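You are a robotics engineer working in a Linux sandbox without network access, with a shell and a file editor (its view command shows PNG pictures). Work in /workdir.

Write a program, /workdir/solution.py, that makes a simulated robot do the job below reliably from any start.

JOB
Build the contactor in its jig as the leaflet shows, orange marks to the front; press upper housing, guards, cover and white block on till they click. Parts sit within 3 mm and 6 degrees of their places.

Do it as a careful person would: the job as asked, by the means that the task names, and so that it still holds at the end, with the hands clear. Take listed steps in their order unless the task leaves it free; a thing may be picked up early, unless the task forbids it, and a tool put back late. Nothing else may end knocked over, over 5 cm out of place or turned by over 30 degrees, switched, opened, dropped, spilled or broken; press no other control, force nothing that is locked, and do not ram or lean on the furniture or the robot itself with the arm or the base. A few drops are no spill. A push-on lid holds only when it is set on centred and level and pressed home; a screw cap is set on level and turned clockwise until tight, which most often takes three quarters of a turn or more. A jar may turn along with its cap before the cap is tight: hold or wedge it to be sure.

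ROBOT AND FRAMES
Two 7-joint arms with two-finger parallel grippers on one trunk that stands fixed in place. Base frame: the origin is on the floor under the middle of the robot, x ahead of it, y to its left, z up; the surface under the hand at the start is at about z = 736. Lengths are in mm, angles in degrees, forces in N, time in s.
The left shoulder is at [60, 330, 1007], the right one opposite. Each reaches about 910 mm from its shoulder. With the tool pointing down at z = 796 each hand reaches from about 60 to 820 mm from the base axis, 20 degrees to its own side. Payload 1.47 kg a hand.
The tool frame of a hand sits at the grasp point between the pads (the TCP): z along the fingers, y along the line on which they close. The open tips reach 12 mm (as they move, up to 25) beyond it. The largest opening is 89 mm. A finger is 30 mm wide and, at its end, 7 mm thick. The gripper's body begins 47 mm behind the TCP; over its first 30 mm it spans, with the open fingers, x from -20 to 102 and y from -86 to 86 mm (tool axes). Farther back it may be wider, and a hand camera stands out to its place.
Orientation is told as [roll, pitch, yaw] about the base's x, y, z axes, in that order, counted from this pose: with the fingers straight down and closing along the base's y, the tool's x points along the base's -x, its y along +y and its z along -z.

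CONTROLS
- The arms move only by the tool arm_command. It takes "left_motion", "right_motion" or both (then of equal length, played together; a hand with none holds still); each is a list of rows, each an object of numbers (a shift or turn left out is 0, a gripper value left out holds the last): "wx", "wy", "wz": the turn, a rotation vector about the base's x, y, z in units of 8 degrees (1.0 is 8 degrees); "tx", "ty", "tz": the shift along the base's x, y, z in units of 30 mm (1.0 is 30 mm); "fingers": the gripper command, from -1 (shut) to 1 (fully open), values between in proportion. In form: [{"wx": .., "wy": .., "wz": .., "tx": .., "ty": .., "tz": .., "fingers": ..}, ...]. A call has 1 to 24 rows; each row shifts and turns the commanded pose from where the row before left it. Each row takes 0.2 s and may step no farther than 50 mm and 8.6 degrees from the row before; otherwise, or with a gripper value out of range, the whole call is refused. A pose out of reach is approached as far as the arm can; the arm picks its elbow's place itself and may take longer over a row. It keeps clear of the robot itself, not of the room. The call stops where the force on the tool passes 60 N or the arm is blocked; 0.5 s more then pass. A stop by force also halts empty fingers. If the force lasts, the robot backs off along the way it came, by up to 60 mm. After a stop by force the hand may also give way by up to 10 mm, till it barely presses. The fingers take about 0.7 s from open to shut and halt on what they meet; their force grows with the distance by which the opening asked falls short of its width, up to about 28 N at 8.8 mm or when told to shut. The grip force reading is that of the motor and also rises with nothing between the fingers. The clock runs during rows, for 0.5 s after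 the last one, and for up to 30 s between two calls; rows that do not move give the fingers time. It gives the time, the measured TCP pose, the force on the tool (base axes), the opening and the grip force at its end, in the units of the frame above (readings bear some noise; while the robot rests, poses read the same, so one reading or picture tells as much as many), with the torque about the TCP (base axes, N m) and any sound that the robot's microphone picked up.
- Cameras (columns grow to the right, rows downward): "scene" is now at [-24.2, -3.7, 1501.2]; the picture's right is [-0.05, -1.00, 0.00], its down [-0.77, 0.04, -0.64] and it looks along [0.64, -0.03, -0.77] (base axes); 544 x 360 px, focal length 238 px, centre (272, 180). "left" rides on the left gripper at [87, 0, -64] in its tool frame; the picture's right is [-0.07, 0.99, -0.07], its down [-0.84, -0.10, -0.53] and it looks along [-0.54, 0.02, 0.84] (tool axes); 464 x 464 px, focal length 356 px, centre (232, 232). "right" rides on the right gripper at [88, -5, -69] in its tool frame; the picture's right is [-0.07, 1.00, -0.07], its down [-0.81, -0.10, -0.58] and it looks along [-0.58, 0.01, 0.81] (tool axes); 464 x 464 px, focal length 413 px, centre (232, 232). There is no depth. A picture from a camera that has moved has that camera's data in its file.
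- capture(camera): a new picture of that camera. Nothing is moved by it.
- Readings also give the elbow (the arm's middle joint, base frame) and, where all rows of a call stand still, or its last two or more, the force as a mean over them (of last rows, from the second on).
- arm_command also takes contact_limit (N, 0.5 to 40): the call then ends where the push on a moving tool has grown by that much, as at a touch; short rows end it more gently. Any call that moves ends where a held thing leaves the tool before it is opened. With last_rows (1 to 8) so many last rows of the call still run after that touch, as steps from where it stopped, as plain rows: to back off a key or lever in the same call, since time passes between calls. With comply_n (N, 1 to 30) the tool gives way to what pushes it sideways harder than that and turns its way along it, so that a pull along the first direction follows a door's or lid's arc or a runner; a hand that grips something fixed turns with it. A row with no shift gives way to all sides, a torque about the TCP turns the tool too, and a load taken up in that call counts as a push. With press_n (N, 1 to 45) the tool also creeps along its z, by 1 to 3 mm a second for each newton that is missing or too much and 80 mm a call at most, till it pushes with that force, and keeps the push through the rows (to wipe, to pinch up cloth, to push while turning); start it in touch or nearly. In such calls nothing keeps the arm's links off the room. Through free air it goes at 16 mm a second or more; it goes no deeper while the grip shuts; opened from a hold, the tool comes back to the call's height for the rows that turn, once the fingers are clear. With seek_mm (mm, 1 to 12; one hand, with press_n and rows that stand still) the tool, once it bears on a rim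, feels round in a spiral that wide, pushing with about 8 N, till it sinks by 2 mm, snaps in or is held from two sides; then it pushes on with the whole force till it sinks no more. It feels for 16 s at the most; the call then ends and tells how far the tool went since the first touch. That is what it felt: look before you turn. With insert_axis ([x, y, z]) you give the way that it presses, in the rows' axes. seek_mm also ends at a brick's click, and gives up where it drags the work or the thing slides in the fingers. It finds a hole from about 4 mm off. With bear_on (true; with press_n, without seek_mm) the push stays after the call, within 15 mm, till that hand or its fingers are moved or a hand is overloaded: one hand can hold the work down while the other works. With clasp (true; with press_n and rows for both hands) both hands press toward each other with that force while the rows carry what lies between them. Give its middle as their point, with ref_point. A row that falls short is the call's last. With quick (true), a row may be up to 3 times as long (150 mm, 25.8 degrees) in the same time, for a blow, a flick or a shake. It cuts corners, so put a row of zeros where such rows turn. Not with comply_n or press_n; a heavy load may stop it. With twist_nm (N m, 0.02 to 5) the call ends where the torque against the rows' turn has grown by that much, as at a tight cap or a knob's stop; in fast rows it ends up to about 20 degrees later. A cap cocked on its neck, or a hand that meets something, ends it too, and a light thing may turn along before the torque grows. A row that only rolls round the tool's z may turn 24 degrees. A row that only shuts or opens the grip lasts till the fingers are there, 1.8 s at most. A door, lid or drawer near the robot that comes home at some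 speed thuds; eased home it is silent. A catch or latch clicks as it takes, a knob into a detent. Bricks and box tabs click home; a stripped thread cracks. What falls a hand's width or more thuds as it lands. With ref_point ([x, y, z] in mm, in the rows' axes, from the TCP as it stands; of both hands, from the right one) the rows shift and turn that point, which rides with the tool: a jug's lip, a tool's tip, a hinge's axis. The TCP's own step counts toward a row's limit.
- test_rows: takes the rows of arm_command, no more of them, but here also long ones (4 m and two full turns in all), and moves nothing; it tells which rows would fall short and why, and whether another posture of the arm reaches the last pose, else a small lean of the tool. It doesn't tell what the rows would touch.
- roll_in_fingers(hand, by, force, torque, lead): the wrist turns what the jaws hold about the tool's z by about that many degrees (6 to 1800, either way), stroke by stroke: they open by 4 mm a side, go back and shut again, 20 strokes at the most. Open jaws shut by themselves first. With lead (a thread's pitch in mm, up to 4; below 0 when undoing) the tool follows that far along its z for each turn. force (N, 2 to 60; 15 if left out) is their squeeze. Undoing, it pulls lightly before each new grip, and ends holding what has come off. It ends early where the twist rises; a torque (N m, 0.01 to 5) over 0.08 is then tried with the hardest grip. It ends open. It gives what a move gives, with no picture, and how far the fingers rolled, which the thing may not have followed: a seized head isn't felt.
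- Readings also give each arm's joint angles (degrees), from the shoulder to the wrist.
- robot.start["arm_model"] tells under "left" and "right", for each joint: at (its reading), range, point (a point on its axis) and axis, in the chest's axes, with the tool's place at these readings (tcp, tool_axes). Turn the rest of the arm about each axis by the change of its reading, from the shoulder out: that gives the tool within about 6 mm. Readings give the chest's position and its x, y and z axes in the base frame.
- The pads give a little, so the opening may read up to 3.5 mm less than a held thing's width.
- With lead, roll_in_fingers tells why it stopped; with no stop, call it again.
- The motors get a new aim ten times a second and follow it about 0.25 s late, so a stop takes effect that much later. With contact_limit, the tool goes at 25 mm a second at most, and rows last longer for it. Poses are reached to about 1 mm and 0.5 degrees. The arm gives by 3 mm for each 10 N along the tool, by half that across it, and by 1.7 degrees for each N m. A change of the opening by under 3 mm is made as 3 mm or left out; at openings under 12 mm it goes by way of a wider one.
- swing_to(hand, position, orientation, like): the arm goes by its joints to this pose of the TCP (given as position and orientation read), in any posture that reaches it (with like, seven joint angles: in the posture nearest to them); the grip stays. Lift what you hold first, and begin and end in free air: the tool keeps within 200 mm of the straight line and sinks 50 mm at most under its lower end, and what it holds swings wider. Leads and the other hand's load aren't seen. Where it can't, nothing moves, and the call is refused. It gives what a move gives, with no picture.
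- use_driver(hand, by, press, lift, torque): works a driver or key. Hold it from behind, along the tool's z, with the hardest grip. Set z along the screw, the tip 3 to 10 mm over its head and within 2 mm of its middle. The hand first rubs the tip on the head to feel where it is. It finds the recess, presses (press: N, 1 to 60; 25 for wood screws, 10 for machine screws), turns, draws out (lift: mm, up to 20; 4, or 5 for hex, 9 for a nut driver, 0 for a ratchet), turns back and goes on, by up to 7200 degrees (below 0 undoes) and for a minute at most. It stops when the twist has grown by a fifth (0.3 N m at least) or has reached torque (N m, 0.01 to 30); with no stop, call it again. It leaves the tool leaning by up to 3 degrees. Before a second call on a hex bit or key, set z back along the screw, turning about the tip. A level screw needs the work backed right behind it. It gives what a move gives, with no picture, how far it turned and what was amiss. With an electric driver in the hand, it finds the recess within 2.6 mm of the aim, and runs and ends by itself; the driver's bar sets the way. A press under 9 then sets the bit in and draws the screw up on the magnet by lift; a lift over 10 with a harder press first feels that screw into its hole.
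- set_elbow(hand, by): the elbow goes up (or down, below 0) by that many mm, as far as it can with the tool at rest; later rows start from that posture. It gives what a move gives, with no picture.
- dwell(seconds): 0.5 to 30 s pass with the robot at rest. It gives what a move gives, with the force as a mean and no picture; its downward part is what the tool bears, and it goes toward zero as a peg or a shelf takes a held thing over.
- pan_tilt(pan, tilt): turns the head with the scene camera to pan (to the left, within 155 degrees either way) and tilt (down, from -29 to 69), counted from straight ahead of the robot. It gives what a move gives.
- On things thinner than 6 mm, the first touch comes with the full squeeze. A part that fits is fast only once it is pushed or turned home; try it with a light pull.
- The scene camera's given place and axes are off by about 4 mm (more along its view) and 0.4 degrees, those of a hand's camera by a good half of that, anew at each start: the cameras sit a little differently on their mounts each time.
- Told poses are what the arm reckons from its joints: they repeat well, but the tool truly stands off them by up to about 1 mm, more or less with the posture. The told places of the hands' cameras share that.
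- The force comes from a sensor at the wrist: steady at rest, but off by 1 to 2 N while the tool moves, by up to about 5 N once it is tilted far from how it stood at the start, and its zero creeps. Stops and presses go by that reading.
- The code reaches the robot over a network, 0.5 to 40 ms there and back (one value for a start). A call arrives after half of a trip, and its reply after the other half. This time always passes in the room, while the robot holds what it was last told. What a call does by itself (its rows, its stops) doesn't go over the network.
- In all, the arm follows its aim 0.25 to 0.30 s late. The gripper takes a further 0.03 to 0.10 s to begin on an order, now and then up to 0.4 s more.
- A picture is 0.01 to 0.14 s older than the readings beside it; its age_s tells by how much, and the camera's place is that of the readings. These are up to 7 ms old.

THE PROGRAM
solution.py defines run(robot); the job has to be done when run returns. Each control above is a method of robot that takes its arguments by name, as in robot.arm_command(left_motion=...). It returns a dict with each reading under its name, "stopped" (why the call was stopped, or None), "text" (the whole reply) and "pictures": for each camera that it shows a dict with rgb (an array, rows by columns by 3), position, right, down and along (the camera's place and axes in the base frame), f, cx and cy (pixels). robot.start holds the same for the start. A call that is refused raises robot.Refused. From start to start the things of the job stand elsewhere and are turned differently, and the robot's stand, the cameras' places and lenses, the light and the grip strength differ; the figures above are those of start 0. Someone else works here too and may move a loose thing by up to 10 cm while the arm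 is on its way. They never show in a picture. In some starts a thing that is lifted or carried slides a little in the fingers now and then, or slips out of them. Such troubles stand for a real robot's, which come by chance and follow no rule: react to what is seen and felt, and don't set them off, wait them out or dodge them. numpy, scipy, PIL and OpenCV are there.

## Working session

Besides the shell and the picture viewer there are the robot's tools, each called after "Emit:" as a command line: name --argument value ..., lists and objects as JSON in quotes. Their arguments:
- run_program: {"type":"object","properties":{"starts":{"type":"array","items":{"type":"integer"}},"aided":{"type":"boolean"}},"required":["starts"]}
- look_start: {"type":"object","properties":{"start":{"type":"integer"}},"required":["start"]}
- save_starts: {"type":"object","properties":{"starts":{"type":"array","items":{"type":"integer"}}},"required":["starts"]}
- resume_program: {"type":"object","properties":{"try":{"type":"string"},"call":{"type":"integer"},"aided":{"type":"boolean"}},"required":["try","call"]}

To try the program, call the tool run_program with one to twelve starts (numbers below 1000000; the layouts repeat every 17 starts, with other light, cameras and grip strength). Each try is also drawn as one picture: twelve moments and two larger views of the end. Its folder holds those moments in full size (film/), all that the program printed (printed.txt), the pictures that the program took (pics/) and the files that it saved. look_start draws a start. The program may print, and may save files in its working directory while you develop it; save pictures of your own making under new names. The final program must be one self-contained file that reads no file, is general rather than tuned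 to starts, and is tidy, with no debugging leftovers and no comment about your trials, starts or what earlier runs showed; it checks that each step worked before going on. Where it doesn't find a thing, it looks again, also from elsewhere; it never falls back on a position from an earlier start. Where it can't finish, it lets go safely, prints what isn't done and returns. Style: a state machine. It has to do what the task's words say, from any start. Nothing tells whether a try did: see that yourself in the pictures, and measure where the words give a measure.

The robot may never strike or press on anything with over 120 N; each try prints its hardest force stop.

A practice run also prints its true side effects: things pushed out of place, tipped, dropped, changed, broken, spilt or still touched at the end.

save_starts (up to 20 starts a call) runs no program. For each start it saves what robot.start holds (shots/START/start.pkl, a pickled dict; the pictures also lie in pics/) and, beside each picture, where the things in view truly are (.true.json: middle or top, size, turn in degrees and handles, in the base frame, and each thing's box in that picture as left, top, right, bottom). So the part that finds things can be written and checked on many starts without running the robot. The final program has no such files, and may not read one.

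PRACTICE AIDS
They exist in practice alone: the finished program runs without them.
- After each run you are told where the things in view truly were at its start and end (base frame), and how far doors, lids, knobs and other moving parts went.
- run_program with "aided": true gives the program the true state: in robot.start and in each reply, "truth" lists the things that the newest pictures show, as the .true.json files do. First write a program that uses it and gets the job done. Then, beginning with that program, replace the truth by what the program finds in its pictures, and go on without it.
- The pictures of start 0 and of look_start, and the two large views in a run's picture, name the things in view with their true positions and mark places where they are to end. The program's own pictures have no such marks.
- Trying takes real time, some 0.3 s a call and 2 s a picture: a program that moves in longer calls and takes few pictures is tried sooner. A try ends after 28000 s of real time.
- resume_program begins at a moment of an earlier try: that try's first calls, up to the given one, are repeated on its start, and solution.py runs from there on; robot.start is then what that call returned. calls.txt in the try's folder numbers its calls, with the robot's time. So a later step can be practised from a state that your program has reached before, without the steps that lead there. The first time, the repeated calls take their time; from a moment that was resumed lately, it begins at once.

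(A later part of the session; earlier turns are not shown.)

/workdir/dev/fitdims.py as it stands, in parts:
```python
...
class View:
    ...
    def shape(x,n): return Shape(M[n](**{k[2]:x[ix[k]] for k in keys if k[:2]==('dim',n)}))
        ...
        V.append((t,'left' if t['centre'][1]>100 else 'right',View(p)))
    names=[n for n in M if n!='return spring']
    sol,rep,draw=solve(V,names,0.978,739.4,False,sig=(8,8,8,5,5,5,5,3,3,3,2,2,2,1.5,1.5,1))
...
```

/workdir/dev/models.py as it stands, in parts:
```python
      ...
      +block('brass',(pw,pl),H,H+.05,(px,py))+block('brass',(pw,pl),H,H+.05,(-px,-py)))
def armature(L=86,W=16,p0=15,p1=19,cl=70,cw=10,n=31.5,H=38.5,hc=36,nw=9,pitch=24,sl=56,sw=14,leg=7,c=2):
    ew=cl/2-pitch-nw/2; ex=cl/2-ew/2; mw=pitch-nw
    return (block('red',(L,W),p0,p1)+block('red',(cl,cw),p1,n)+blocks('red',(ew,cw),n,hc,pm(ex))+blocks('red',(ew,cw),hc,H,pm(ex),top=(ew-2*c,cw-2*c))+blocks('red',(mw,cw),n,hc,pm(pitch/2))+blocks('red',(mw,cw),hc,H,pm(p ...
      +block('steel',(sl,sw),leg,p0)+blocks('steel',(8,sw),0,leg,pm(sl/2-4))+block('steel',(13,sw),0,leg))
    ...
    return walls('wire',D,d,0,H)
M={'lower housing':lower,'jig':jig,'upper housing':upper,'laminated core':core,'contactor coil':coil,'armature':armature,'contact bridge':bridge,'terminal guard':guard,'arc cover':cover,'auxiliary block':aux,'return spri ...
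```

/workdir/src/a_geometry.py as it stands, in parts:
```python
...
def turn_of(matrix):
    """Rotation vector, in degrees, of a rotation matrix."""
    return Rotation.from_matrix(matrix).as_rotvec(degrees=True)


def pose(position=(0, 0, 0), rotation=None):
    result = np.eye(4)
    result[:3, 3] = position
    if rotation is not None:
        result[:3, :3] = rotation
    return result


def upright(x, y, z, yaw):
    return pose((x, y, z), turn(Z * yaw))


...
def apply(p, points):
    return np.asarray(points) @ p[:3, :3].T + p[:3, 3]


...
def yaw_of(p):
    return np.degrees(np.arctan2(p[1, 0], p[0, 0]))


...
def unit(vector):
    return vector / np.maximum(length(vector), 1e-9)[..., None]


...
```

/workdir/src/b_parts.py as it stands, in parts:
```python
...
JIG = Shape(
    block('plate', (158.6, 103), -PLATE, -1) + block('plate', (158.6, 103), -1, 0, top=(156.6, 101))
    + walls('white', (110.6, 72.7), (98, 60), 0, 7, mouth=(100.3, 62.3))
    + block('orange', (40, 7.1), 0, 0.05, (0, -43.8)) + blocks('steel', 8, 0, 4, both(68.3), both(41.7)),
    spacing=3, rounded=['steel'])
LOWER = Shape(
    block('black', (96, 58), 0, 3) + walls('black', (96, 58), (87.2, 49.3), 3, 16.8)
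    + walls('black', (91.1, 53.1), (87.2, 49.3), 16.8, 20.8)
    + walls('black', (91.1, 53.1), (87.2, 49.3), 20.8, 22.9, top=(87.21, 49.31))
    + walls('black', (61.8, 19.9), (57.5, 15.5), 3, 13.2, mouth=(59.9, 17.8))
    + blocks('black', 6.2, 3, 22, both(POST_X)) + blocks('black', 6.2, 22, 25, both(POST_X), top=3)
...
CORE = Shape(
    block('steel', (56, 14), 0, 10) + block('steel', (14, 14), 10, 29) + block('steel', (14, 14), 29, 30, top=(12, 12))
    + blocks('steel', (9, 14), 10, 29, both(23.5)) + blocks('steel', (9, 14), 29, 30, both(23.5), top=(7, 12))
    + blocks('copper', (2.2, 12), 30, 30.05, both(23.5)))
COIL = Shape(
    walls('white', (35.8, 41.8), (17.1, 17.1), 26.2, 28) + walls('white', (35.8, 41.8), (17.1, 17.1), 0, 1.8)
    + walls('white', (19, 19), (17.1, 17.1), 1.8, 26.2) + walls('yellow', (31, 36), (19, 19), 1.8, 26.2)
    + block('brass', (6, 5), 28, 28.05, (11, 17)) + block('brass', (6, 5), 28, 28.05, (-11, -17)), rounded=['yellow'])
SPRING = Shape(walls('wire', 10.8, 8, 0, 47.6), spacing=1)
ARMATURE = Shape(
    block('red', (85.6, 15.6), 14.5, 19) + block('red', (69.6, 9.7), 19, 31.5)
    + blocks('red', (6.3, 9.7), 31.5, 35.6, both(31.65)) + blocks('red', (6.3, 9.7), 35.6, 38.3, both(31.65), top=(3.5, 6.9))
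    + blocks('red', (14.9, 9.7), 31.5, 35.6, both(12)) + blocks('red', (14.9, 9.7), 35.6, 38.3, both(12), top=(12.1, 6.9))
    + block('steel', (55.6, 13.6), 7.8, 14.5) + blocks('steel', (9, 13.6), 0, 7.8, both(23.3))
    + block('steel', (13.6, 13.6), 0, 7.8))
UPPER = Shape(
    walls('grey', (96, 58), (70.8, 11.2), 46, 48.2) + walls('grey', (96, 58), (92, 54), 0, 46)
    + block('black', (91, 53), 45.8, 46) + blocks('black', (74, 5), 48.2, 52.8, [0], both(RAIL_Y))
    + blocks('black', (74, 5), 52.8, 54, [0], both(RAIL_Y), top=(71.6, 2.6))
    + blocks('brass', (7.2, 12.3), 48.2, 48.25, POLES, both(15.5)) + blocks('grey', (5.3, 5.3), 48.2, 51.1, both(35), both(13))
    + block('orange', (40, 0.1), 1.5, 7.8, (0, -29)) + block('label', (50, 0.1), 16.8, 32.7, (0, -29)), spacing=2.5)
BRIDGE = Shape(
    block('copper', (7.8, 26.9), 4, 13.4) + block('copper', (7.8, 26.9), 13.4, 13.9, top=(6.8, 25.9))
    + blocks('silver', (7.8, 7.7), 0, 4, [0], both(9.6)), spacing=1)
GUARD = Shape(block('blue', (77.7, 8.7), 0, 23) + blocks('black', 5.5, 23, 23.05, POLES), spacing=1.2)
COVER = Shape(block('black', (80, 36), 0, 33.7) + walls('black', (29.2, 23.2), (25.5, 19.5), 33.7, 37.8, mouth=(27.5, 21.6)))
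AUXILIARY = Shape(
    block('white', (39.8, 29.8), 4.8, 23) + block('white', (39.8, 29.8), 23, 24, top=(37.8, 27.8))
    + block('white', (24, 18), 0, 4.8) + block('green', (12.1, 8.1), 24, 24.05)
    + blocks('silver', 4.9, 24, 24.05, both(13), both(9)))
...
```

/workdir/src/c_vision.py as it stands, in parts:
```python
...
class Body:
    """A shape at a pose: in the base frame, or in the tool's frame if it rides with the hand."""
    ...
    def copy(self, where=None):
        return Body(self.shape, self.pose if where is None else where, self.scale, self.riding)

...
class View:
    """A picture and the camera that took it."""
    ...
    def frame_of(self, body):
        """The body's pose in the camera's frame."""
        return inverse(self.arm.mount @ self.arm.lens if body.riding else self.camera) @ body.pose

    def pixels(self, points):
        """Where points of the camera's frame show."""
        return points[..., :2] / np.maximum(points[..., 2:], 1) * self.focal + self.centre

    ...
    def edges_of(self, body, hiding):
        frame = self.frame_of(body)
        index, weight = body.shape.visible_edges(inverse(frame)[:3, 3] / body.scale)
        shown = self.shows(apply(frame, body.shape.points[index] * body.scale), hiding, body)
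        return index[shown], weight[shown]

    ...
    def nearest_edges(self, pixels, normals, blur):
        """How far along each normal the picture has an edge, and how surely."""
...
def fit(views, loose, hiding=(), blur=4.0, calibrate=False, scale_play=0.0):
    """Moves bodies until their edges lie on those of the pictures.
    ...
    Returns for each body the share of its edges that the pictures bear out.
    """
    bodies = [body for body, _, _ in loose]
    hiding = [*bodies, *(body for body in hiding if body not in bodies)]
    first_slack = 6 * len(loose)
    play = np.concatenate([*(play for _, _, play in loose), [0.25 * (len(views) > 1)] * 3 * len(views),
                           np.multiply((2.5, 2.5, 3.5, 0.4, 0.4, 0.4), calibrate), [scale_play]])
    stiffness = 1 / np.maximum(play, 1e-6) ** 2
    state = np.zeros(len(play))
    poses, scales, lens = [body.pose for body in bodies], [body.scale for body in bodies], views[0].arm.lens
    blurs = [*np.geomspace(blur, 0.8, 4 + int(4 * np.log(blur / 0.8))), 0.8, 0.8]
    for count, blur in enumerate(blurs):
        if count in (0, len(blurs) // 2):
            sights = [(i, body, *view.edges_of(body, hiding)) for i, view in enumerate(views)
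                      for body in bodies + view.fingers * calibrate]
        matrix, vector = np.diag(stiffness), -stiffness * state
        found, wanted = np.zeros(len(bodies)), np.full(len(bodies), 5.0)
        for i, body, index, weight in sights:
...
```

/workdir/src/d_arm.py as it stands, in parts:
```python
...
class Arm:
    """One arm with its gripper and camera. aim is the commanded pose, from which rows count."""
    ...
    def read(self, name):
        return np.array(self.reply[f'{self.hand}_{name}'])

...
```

View /workdir/view/s.png

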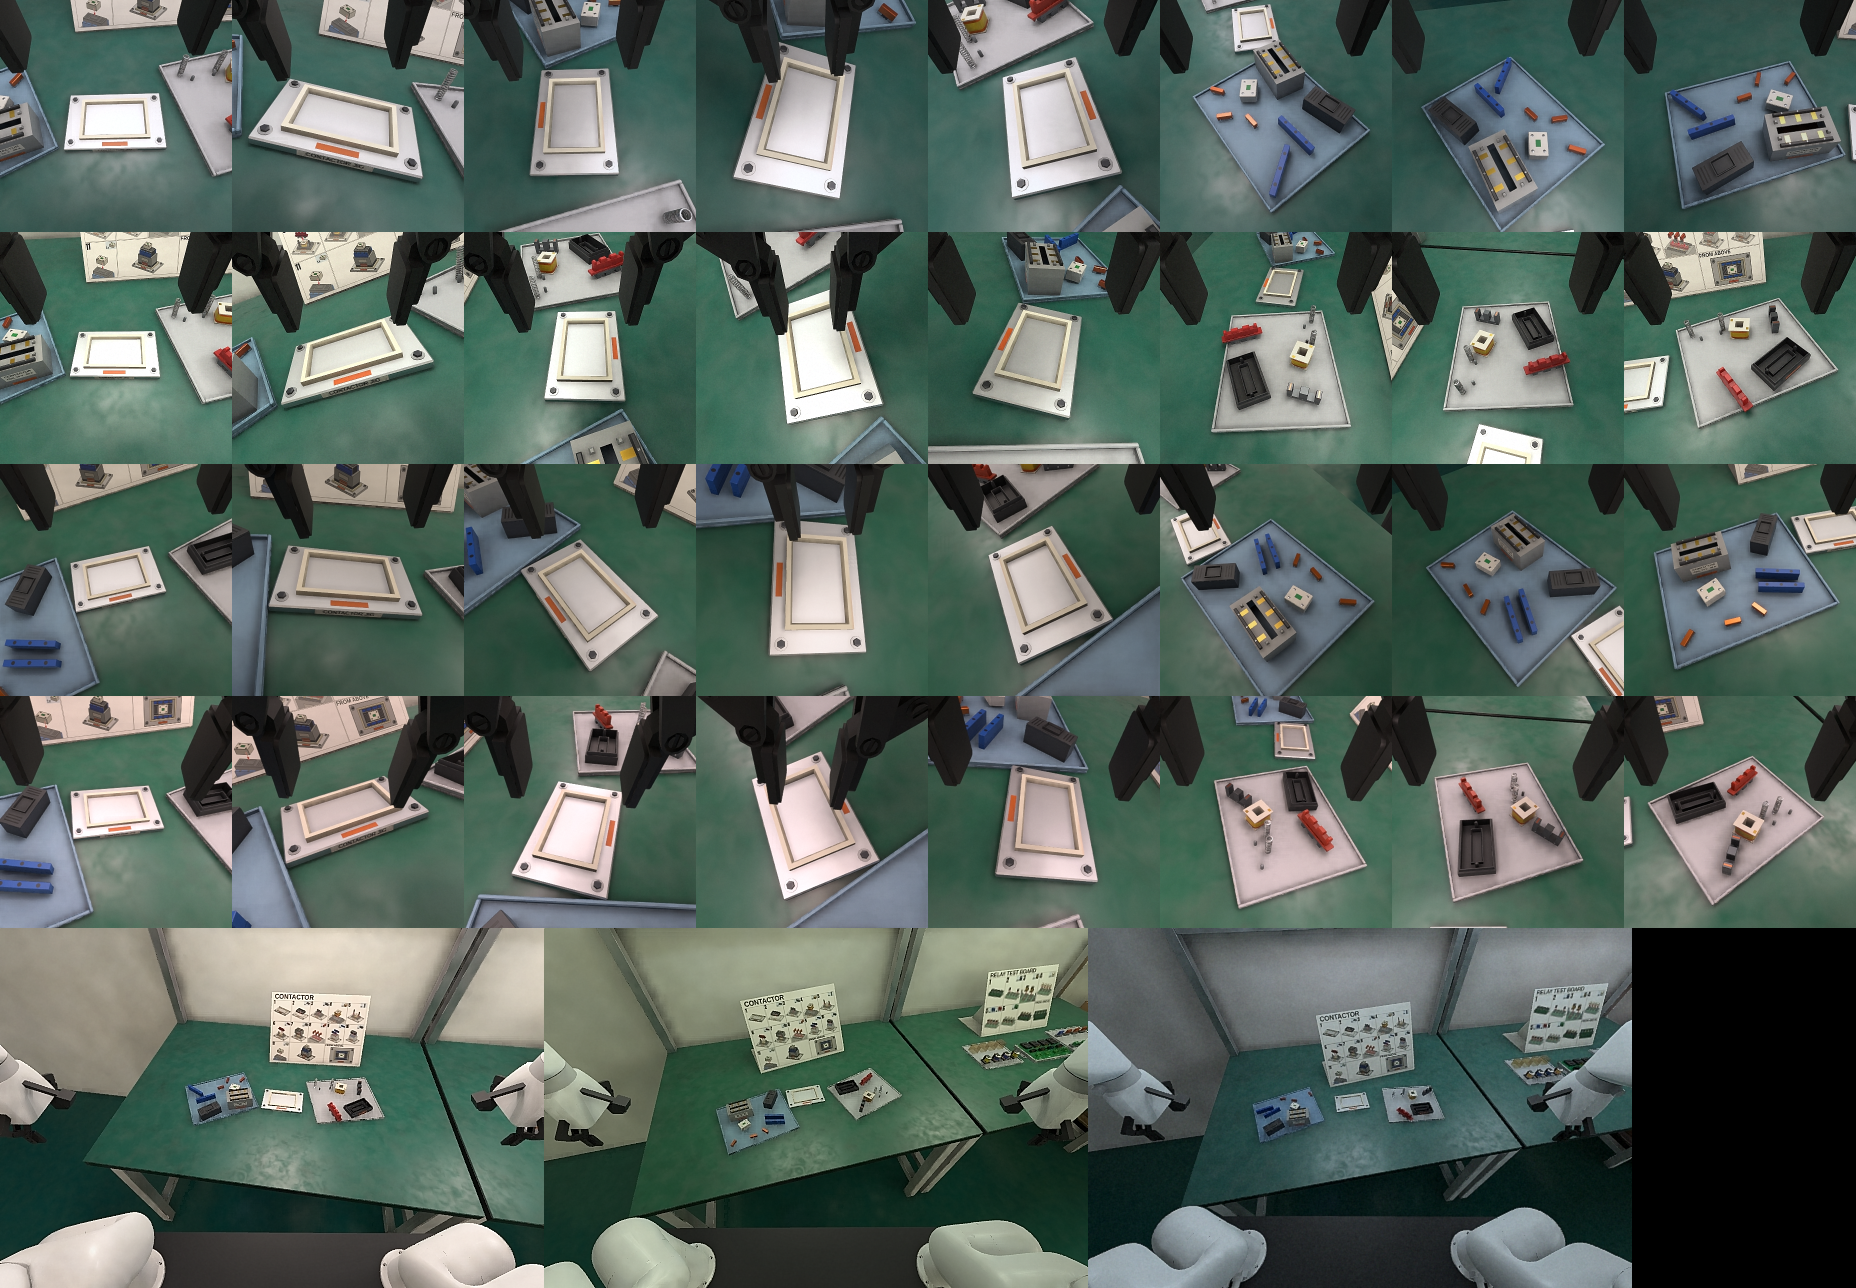

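View /workdir/view/l1.png

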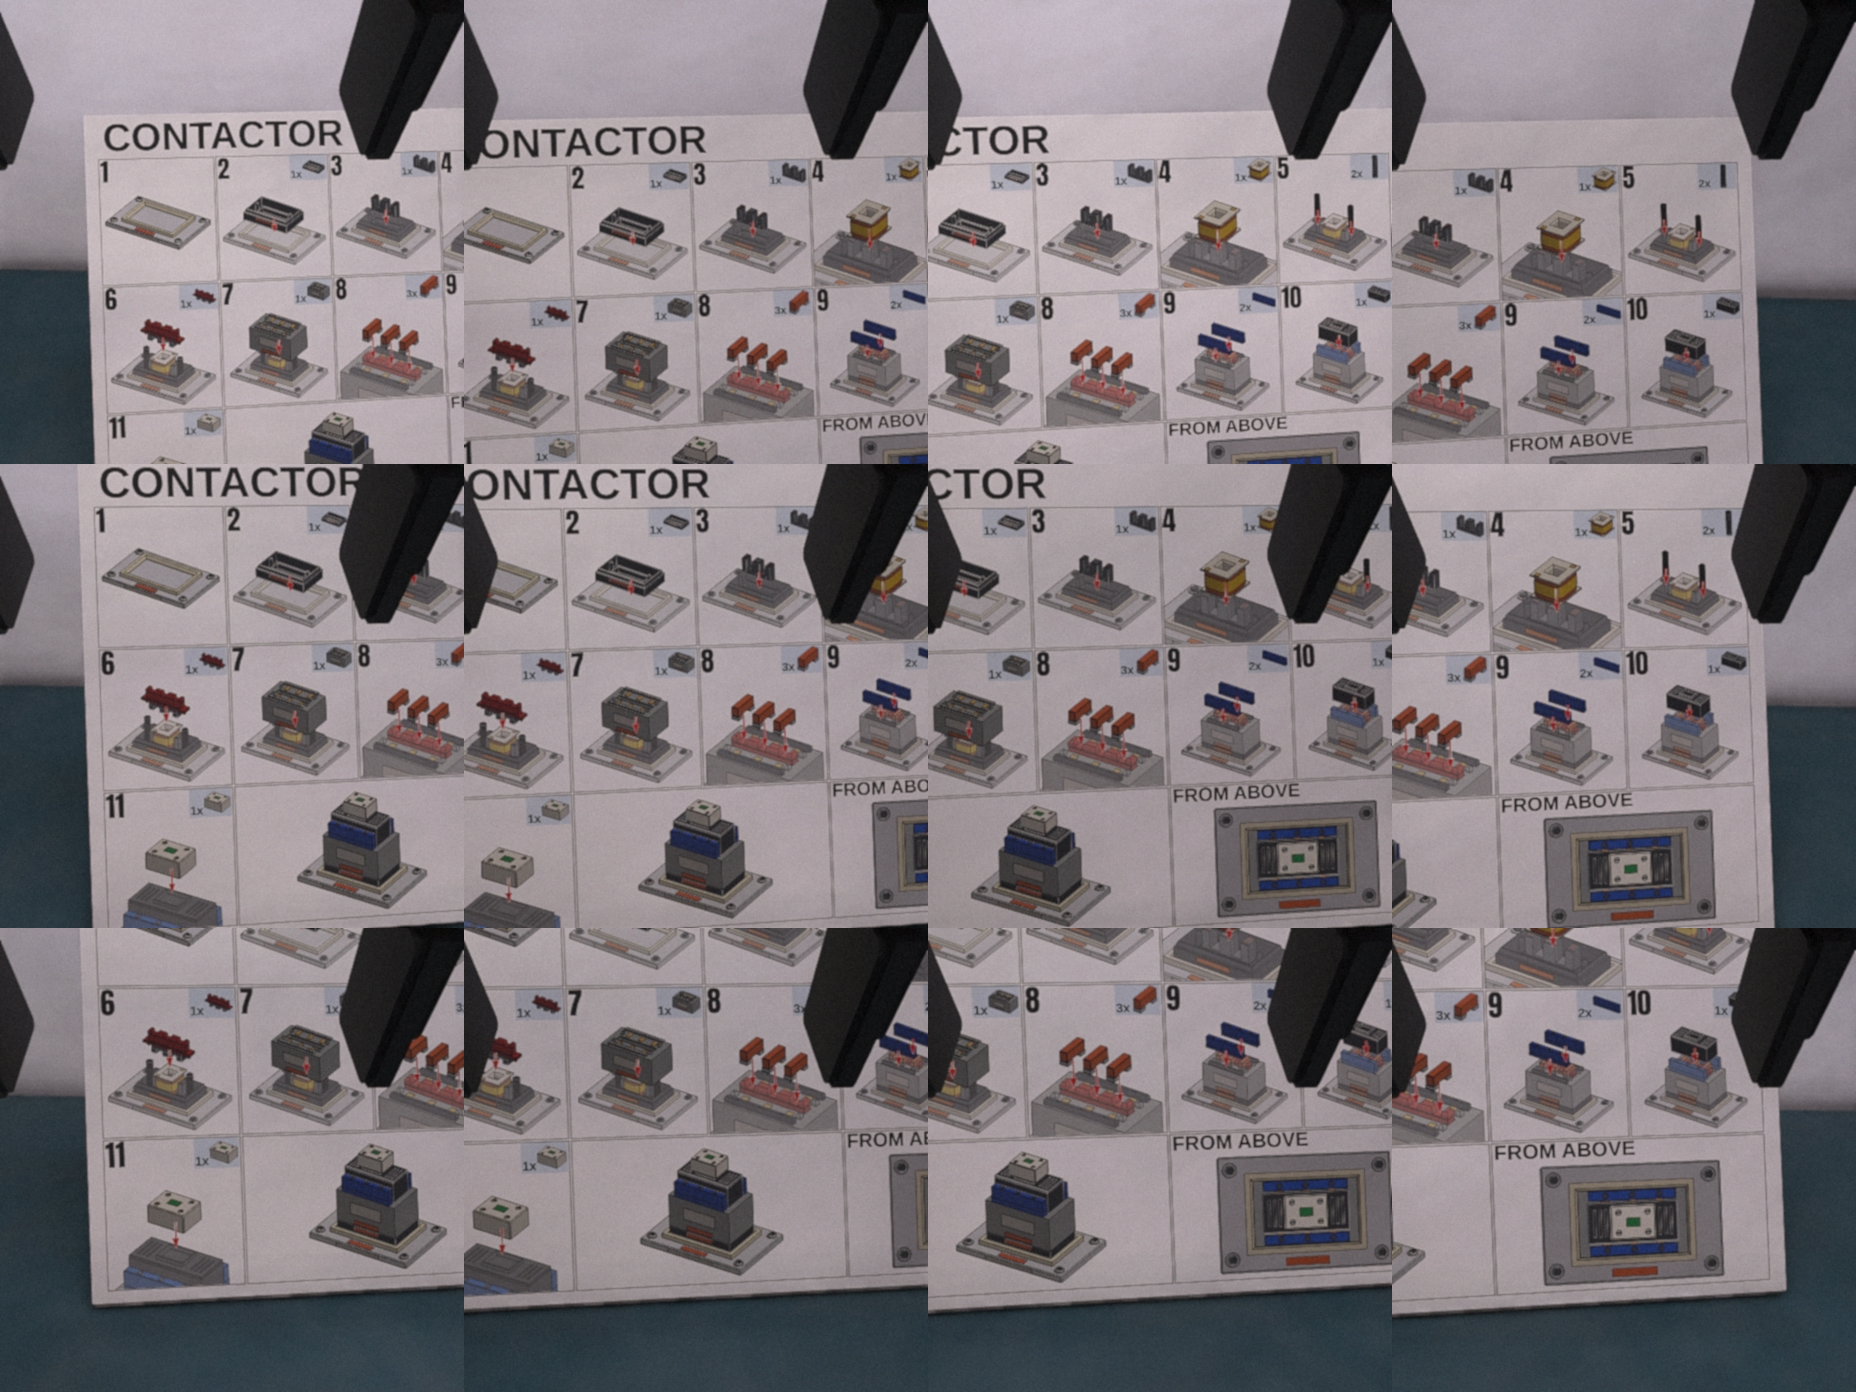

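View /workdir/view/g.png

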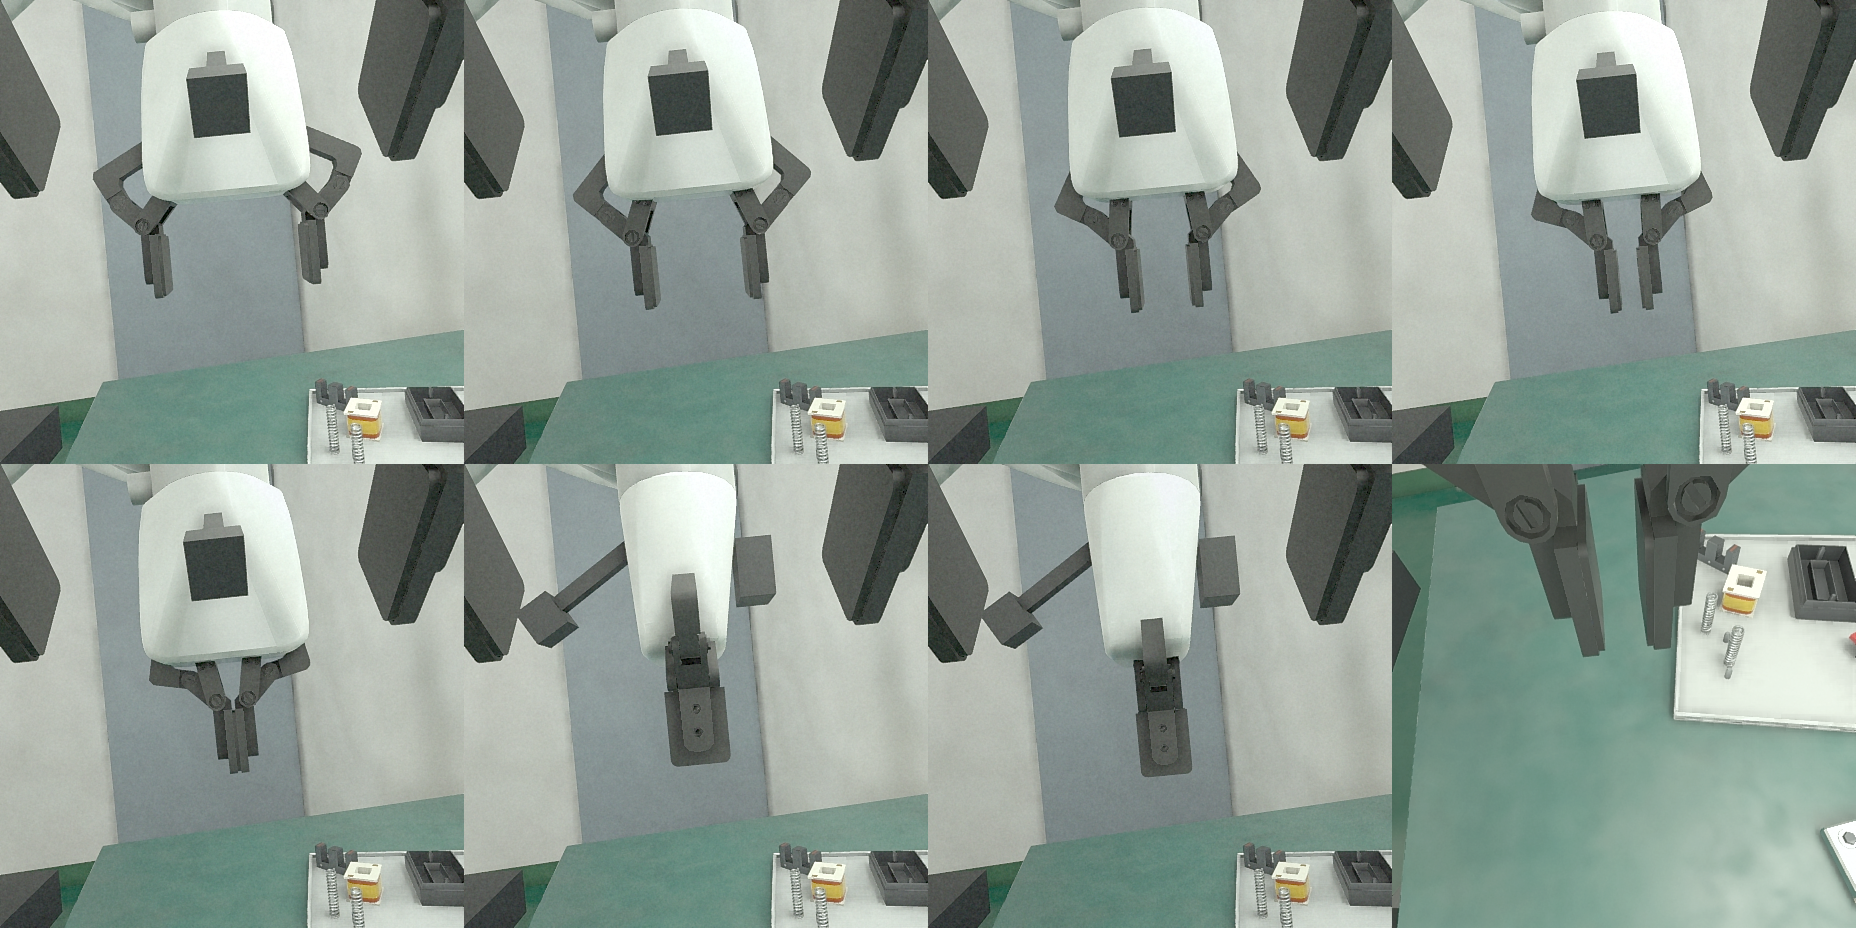

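```bash
cd /workdir && cat > dev/off.py <<'EOF'
import os; os.environ['OMP_NUM_THREADS']='1'; os.environ['OPENBLAS_NUM_THREADS']='1'
import glob,pickle,time,sys
for _f in sorted(glob.glob('/workdir/src/[a-z]_*.py')): exec(compile(open(_f).read(),_f,'exec'))
np.set_printoptions(precision=2,suppress=True,linewidth=170)
SH={'lower housing':LOWER,'laminated core':CORE,'contactor coil':COIL,'return spring':SPRING,'armature':ARMATURE,'contact bridge':BRIDGE,'upper housing':UPPER,'terminal guard':GUARD,'arc cover':COVER,'auxiliary block':AUXILIARY}
class FakeArm:
    fingers=Arm.fingers
    def __init__(s,hand,mount): s.hand=hand; s.mount=mount; s.lens=np.eye(4); s.opening=88; s.white=np.ones(3)
def surveys():
    return sorted(glob.glob('/workdir/runs/00[78]_start*/survey.pkl'),key=lambda f:int(f.split('start')[1].split('/')[0]))
def load(f):
    rec=pickle.load(open(f,'rb')); rec['n']=int(f.split('start')[1].split('/')[0])
    arms={h:FakeArm(h,m) for h,m in rec['mount'].items()}; V={}
    for tag,h,op,pic,tr in rec['views']:
        arms[h].opening=op; V.setdefault((tag,h),[]).append(View(pic,arms[h]))
    rec['arms']=arms; rec['V']=V
    T=list(rec['truth'].values()); rec['T']=T
    rec['floor']=np.mean([t['centre'][2]-t['size'][2]/2 for t in T if t['name'] in SH])
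    a=[(t['size'][0],(SH[t['name']].high-SH[t['name']].low)[0]) for t in T if t['name'] in SH and t['size'][0]>50]
    rec['scale']=np.sum(a,0)[0]/np.sum(a,0)[1]
    return rec
def tile(v,bodies,hiding=(),S=380,gamma=.7,margin=1.15,dots=True,box=None):
    U=[];Tt=[]
    for b in bodies:
        i,w=v.edges_of(b,[*hiding,*bodies]); fr=v.frame_of(b)
        if not len(i): continue
        p=apply(fr,b.shape.points[i]*b.scale); uv=v.pixels(p)
        n=unit(v.pixels(p+.1*b.shape.tangents[i]@fr[:3,:3].T)-uv)[:,::-1]*(-1,1)
        U.append(uv); Tt.append(v.nearest_edges(uv,n,.8)[1])
    if not U: return cv2.resize(v.rgb[...,::-1],(S,S))
    uv=np.vstack(U); tot=np.concatenate(Tt); bb=uv if box is None else np.vstack(U[:box])
    c=(bb.max(0)+bb.min(0))/2; r=(bb.max(0)-bb.min(0)).max()/2*margin; k=2*r/S
    im=cv2.warpAffine(v.rgb,np.array([[k,0,c[0]-r],[0,k,c[1]-r]]),(S,S),flags=cv2.INTER_CUBIC|cv2.WARP_INVERSE_MAP)
    im=np.ascontiguousarray((255*(im[...,::-1]/255.)**gamma).astype(np.uint8))
    if dots:
        for p,t in zip((uv-c+r)/k,tot): cv2.circle(im,(int(p[0]*8),int(p[1]*8)),6,(0,255,0) if t>.3 else (0,0,255),-1,cv2.LINE_AA,3)
    return im
def sheet(ims,cols,name):
    ims=list(ims)+[ims[0]*0]*(-len(ims)%cols)
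    cv2.imwrite('/workdir/view/'+name,np.vstack([np.hstack(ims[i:i+cols]) for i in range(0,len(ims),cols)]))
EOF
cat > dev/t1.py <<'EOF'
exec(open('/workdir/dev/off.py').read())
out={}
for f in surveys():
    r=load(f); t0=time.time()
    for h in('left','right'):
        vs=r['V']['jig',h]
        for v in vs:
            for g in v.fingers: pass
        best=None
        for yaw in range(-120,-59,12):
            for dx in(-8,8):
                b=Body(JIG,upright(r['jig'][0]+dx,r['jig'][1],r['floor']+6,yaw),r['scale'])
                s=fit(vs[:1],[(b,b.pose,(20,20,1,0,0,20))],blur=10)[0]
                if best is None or s>best[0]: best=s,b
        b=best[1]
        keep=[v.fingers for v in vs]
        class NoMul(list):
            def __mul__(s,k): return []
        for v in vs: v.fingers=NoMul(v.fingers)
        s=fit(vs,[(b,b.pose,(20,20,10,0,0,20))],blur=5,calibrate=True,scale_play=.03)[0]
        L=r['arms'][h].lens
        print(r['n'],h[0],'%.2f %.2f'%(best[0],s),b.pose[:3,3],'%.2f'%yaw_of(b.pose),'dz %.2f'%(b.pose[2,3]-r['floor']),'sc %.4f %.4f'%(b.scale,r['scale']),L[:3,3],turn_of(L[:3,:3]))
        out[r['n'],h]=(b.pose,b.scale,L)
pickle.dump(out,open('/workdir/dev/cal.pkl','wb'))
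EOF
time python dev/t1.py
```

```text
3 l 0.85 0.80 [638.92 -37.19 751.45] -97.82 dz 6.45 sc 0.9649 0.9736 [-0.46 -0.65 -0.72] [ 0.12 -0.09 -0.02]
3 r 0.80 0.82 [639.31 -38.53 751.07] -98.04 dz 6.07 sc 0.9667 0.9736 [0.62 0.42 0.61] [ 0.18 -0.17 -0.06]
7 l 0.86 0.79 [682.75  45.48 750.11] -76.18 dz 6.07 sc 0.9415 0.9613 [ 0.32 -1.08  4.39] [ 0.26 -0.21  0.07]
7 r 0.81 0.79 [682.06  46.97 750.56] -75.71 dz 6.53 sc 0.9566 0.9613 [-0.39  0.67 -1.88] [-0.04 -0.09  0.08]
9 l 0.87 0.85 [604.21 -46.71 742.62] -87.85 dz 5.94 sc 0.9498 0.9543 [-1.28  1.8   0.05] [ 0.14 -0.09 -0.02]
9 r 0.73 0.62 [604.   -47.89 745.99] -87.89 dz 9.32 sc 0.9419 0.9543 [ 0.69  3.26 -0.45] [ 0.54  0.29 -0.12]
11 l 0.69 0.76 [643.22  34.48 755.57] -79.20 dz 5.68 sc 0.9228 0.9279 [-0.01  2.33 -2.19] [ 0.25 -0.37 -0.17]
11 r 0.84 0.80 [643.79  33.32 756.43] -79.46 dz 6.54 sc 0.9223 0.9279 [-0.97  2.15  3.  ] [ 0.05 -0.03 -0.11]
17 l 0.85 0.77 [637.14  13.17 745.76] -80.76 dz 6.33 sc 0.9745 0.9789 [-1.49  2.95  0.58] [ 0.14 -0.07 -0.07]
17 r 0.80 0.77 [637.57  12.86 746.32] -80.90 dz 6.89 sc 0.9677 0.9789 [ 0.38  0.11 -0.9 ] [ 0.18  0.1  -0.05]
18 l 0.76 0.60 [620.99 108.52 745.45] -84.67 dz 5.77 sc 1.0075 1.0018 [ 0.19 -0.1  -0.23] [-0.19 -0.04  0.12]
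18 r 0.82 0.63 [621.61 110.47 744.33] -84.20 dz 4.65 sc 0.9954 1.0018 [-0.82  0.22 -0.48] [-0.05  0.68 -0.08]
19 l 0.79 0.79 [ 622.12 -160.15  750.53] -94.26 dz 6.31 sc 0.9714 0.9719 [-0.2   0.39 -0.02] [0.17 0.18 0.24]
19 r 0.82 0.77 [ 621.74 -159.85  750.48] -94.18 dz 6.26 sc 0.9669 0.9719 [ 2.01 -1.23 -0.79] [ 0.01 -0.04 -0.09]
21 l 0.81 0.77 [643.46  11.41 744.83] -81.31 dz 6.79 sc 0.9815 0.9859 [-1.06 -0.03 -2.22] [-0.05  0.1   0.11]
21 r 0.75 0.73 [643.09  12.03 744.35] -81.26 dz 6.32 sc 0.9840 0.9859 [ 1.63  0.25 -0.71] [ 0.23 -0.27 -0.04]
22 l 0.84 0.79 [622.95 -44.38 752.8 ] -95.43 dz 5.59 sc 0.9324 0.9367 [-2.4   1.   -1.05] [ 0.04  0.02 -0.15]
22 r 0.84 0.81 [623.79 -45.4  753.16] -95.45 dz 5.95 sc 0.9308 0.9367 [-0.65  2.91  0.73] [ 0.14  0.01 -0.01]
23 l 0.83 0.80 [585.19 -44.42 755.99] -97.35 dz 5.71 sc 0.9872 0.9895 [-1.76  1.2  -0.59] [0.1  0.05 0.12]
23 r 0.83 0.81 [584.79 -44.31 756.72] -97.02 dz 6.44 sc 0.9788 0.9895 [ 0.07 -0.48 -2.33] [ 0.05  0.04 -0.06]
25 l 0.83 0.82 [614.68 -63.24 749.56] -97.09 dz 6.49 sc 0.9640 0.9666 [0.53 0.41 5.6 ] [0.03 0.03 0.22]
25 r 0.69 0.74 [614.96 -63.17 748.23] -97.06 dz 5.16 sc 0.9667 0.9666 [-1.53 -0.6   0.62] [-0.14 -0.05 -0.04]
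27 l 0.77 0.72 [610.49  51.79 745.23] -80.34 dz 5.73 sc 0.9778 0.9789 [-0.74  3.92  2.13] [0.34 0.2  0.06]
27 r 0.85 0.79 [609.61  50.51 745.65] -80.37 dz 6.15 sc 0.9754 0.9789 [0.68 2.67 1.2 ] [ 0.01 -0.05 -0.18]
29 l 0.84 0.79 [590.37  19.72 758.91] -85.21 dz 5.76 sc 0.9674 0.9736 [-1.58 -1.27  2.1 ] [ 0.22 -0.08  0.23]
29 r 0.77 0.76 [589.49  20.2  759.79] -84.91 dz 6.64 sc 0.9639 0.9736 [-0.41 -0.37 -5.36] [ 0.2   0.18 -0.14]
32 l 0.85 0.79 [ 621.6  -102.39  757.43] -99.89 dz 6.68 sc 0.9519 0.9543 [-0.83  2.43  4.15] [-0.26  0.11 -0.18]
32 r 0.85 0.78 [ 620.99 -101.32  756.76] -99.99 dz 6.01 sc 0.9521 0.9543 [ 1.73  0.77 -2.08] [ 0.43 -0.24  0.12]
33 l 0.83 0.79 [550.99 -24.91 751.8 ] -93.05 dz 5.69 sc 1.0011 1.0018 [-1.09  2.19  1.49] [0.42 0.2  0.01]
33 r 0.83 0.81 [550.17 -24.58 751.69] -93.09 dz 5.58 sc 0.9948 1.0018 [-1.18 -0.67 -0.24] [-0.07  0.3  -0.09]
real	0m45.668s
user	0m43.960s
sys	0m0.246s
```

```bash
cd /workdir && cat > dev/t2.py <<'EOF'
exec(open('/workdir/dev/off.py').read())
cal=pickle.load(open('/workdir/dev/cal.pkl','rb'))
ims=[]
for f in surveys():
    r=load(f)
    for h in('left','right'):
        if (r['n'],h) not in((9,'right'),(18,'left'),(25,'left')): continue
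        p,s,L=cal[r['n'],h]; r['arms'][h].lens=L; b=Body(JIG,p,s)
        for v in r['V']['jig',h][1:]: ims.append(tile(v,[b,*v.fingers],S=460,margin=1.02))
sheet(ims,4,'a.png')
EOF
python dev/t2.py
```

```text
(no output)
```

View /workdir/view/a.png

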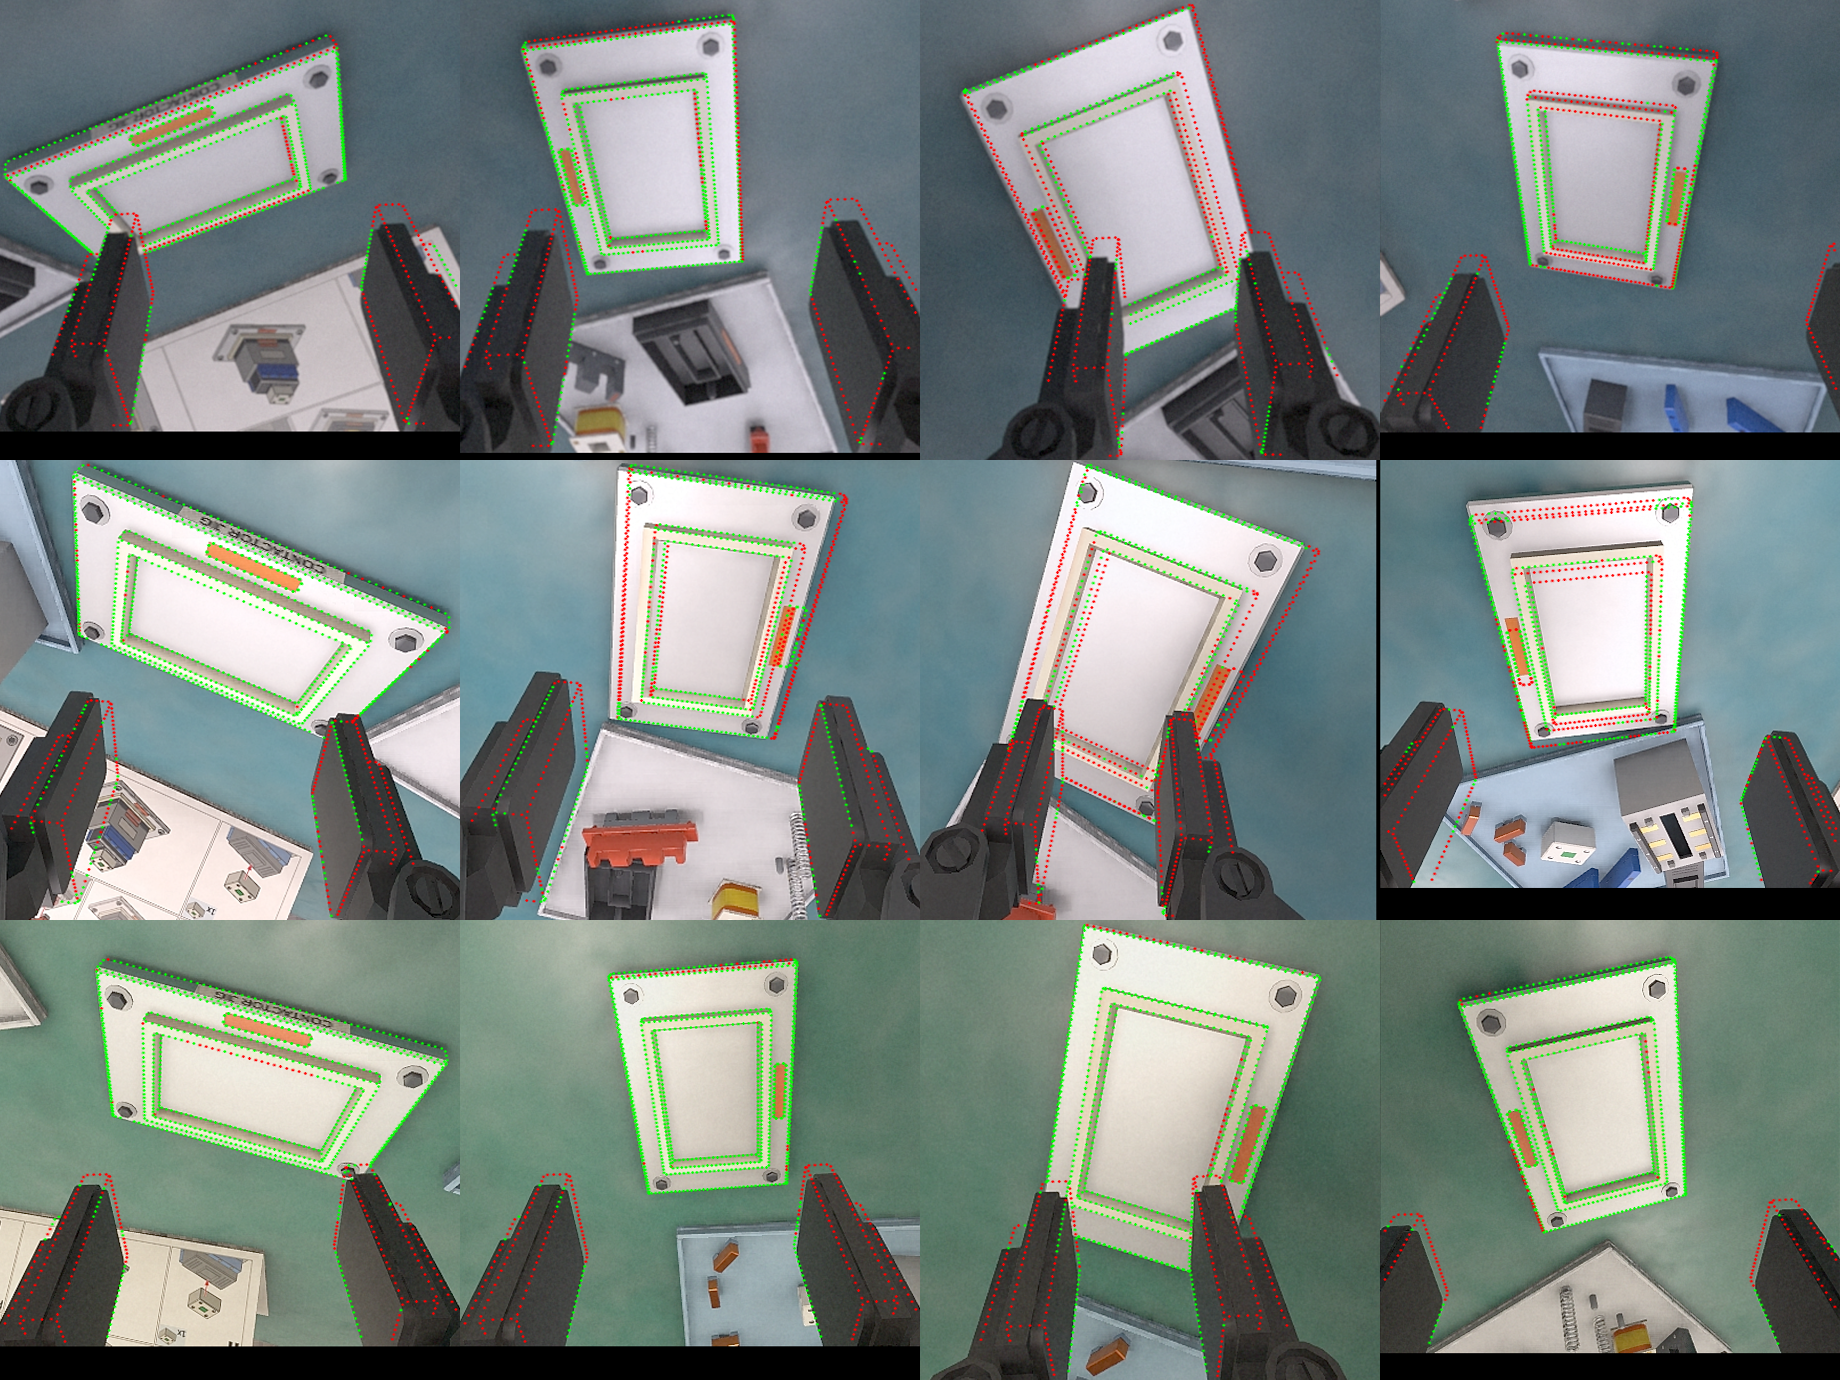

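```bash
cd /workdir && python - <<'EOF'
s=open('src/c_vision.py').read()
s=s.replace("""    state = np.zeros(len(play))
""","""    state = np.concatenate([np.zeros(first_slack), *(view.slack for view in views), np.zeros(7)])
""")
open('src/c_vision.py','w').write(s)
EOF
cat > dev/t1.py <<'EOF'
exec(open('/workdir/dev/off.py').read())
old=pickle.load(open('/workdir/dev/cal.pkl','rb'))
out={}
class NoMul(list):
    def __mul__(s,k): return []
for f in surveys():
    r=load(f); t0=time.time()
    for h in('left','right'):
        vs=r['V']['jig',h]
        b=Body(JIG,old[r['n'],h][0],r['scale'])
        for v in vs:
            c=[]
            for d in((0,0,0),(5,0,0),(-5,0,0),(0,5,0),(0,-5,0)):
                k=b.copy(pose(d)@b.pose); c.append((fit([v],[(k,k.pose,(20,20,5,0,0,0))],blur=6)[0],k))
            v.slack=b.pose[:3,3]-max(c,key=lambda x:x[0])[1].pose[:3,3]
            v.fingers=NoMul(v.fingers)
        s=fit(vs,[(b,b.pose,(20,20,10,0,0,20))],blur=2,calibrate=True,scale_play=.03)[0]
        L=r['arms'][h].lens
        print(r['n'],h[0],'%.2f'%(s),b.pose[:3,3],'%.2f'%yaw_of(b.pose),'dz %.2f'%(b.pose[2,3]-r['floor']),'sc %.4f'%(b.scale/r['scale']),L[:3,3],turn_of(L[:3,:3]))
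        out[r['n'],h]=(b.pose,b.scale,L)
pickle.dump(out,open('/workdir/dev/cal.pkl','wb'))
EOF
time python dev/t1.py
```

```text
3 l 0.80 [638.92 -37.2  751.45] -97.82 dz 6.45 sc 0.9911 [-0.45 -0.65 -0.73] [ 0.12 -0.09 -0.02]
3 r 0.82 [639.32 -38.53 751.07] -98.03 dz 6.07 sc 0.9929 [0.62 0.41 0.64] [ 0.17 -0.17 -0.06]
7 l 0.79 [682.71  45.48 750.23] -76.21 dz 6.19 sc 0.9792 [ 0.24 -1.    4.36] [ 0.27 -0.2   0.1 ]
7 r 0.79 [682.05  46.96 750.6 ] -75.70 dz 6.57 sc 0.9946 [-0.4   0.7  -1.81] [-0.04 -0.09  0.07]
9 l 0.85 [604.21 -46.71 742.66] -87.85 dz 5.98 sc 0.9950 [-1.27  1.85  0.09] [ 0.14 -0.09 -0.02]
9 r 0.72 [603.92 -47.1  743.03] -88.04 dz 6.35 sc 0.9964 [ 1.57  0.37 -1.13] [ 0.4   0.21 -0.01]
11 l 0.76 [643.23  34.47 755.56] -79.20 dz 5.66 sc 0.9946 [ 0.    2.32 -2.2 ] [ 0.25 -0.37 -0.16]
11 r 0.80 [643.8   33.33 756.42] -79.45 dz 6.52 sc 0.9940 [-0.98  2.14  3.01] [ 0.05 -0.02 -0.12]
17 l 0.77 [637.14  13.18 745.77] -80.76 dz 6.34 sc 0.9954 [-1.5   2.96  0.58] [ 0.15 -0.07 -0.07]
17 r 0.77 [637.57  12.85 746.35] -80.90 dz 6.92 sc 0.9885 [ 0.38  0.12 -0.9 ] [ 0.18  0.1  -0.05]
18 l 0.81 [623.17 112.19 747.42] -84.47 dz 7.74 sc 0.9950 [2.14 4.9  2.68] [-0.01  0.09 -0.01]
18 r 0.80 [623.73 112.5  745.26] -84.25 dz 5.58 sc 0.9959 [ 2.77  1.88 -0.63] [-0.14  0.42 -0.06]
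19 l 0.79 [ 622.12 -160.15  750.54] -94.26 dz 6.32 sc 0.9995 [-0.2   0.4  -0.02] [0.17 0.18 0.25]
19 r 0.77 [ 621.75 -159.86  750.48] -94.18 dz 6.27 sc 0.9951 [ 2.01 -1.21 -0.81] [ 0.01 -0.04 -0.1 ]
21 l 0.77 [643.46  11.41 744.84] -81.31 dz 6.81 sc 0.9953 [-1.06 -0.02 -2.19] [-0.05  0.1   0.12]
21 r 0.73 [643.09  12.04 744.35] -81.26 dz 6.31 sc 0.9981 [ 1.62  0.24 -0.72] [ 0.23 -0.27 -0.03]
22 l 0.79 [622.94 -44.38 752.83] -95.42 dz 5.62 sc 0.9953 [-2.4   1.03 -1.04] [ 0.04  0.02 -0.15]
22 r 0.81 [623.78 -45.4  753.18] -95.46 dz 5.97 sc 0.9935 [-0.64  2.91  0.76] [ 0.14  0.01 -0.01]
23 l 0.80 [585.19 -44.44 756.04] -97.34 dz 5.75 sc 0.9974 [-1.77  1.24 -0.53] [0.1  0.05 0.11]
23 r 0.81 [584.79 -44.31 756.75] -97.02 dz 6.46 sc 0.9892 [ 0.08 -0.46 -2.33] [ 0.05  0.03 -0.06]
25 l 0.82 [614.69 -63.31 749.76] -97.07 dz 6.69 sc 0.9953 [0.55 0.56 6.05] [0.03 0.02 0.2 ]
25 r 0.74 [614.96 -63.16 748.21] -97.06 dz 5.14 sc 1.0002 [-1.54 -0.63  0.63] [-0.14 -0.05 -0.04]
27 l 0.72 [610.49  51.81 745.26] -80.34 dz 5.76 sc 0.9985 [-0.71  3.97  2.24] [0.34 0.2  0.06]
27 r 0.79 [609.61  50.5  745.67] -80.37 dz 6.17 sc 0.9963 [0.69 2.7  1.22] [ 0.01 -0.05 -0.18]
29 l 0.79 [590.38  19.71 758.89] -85.21 dz 5.75 sc 0.9935 [-1.58 -1.28  2.13] [ 0.22 -0.08  0.23]
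29 r 0.76 [589.47  20.2  759.83] -84.91 dz 6.68 sc 0.9901 [-0.39 -0.34 -5.42] [ 0.21  0.18 -0.14]
32 l 0.79 [ 621.65 -102.45  757.19] -99.88 dz 6.44 sc 0.9975 [-0.67  2.36  4.41] [-0.26  0.08 -0.2 ]
32 r 0.78 [ 620.98 -101.32  756.79] -99.99 dz 6.04 sc 0.9976 [ 1.74  0.78 -2.1 ] [ 0.43 -0.24  0.12]
33 l 0.79 [550.98 -24.88 751.86] -93.06 dz 5.75 sc 0.9982 [-1.04  2.24  1.77] [0.42 0.19 0.01]
33 r 0.81 [550.17 -24.58 751.7 ] -93.10 dz 5.60 sc 0.9930 [-1.18 -0.66 -0.23] [-0.07  0.29 -0.08]
real	0m57.352s
user	0m55.186s
sys	0m0.125s
```

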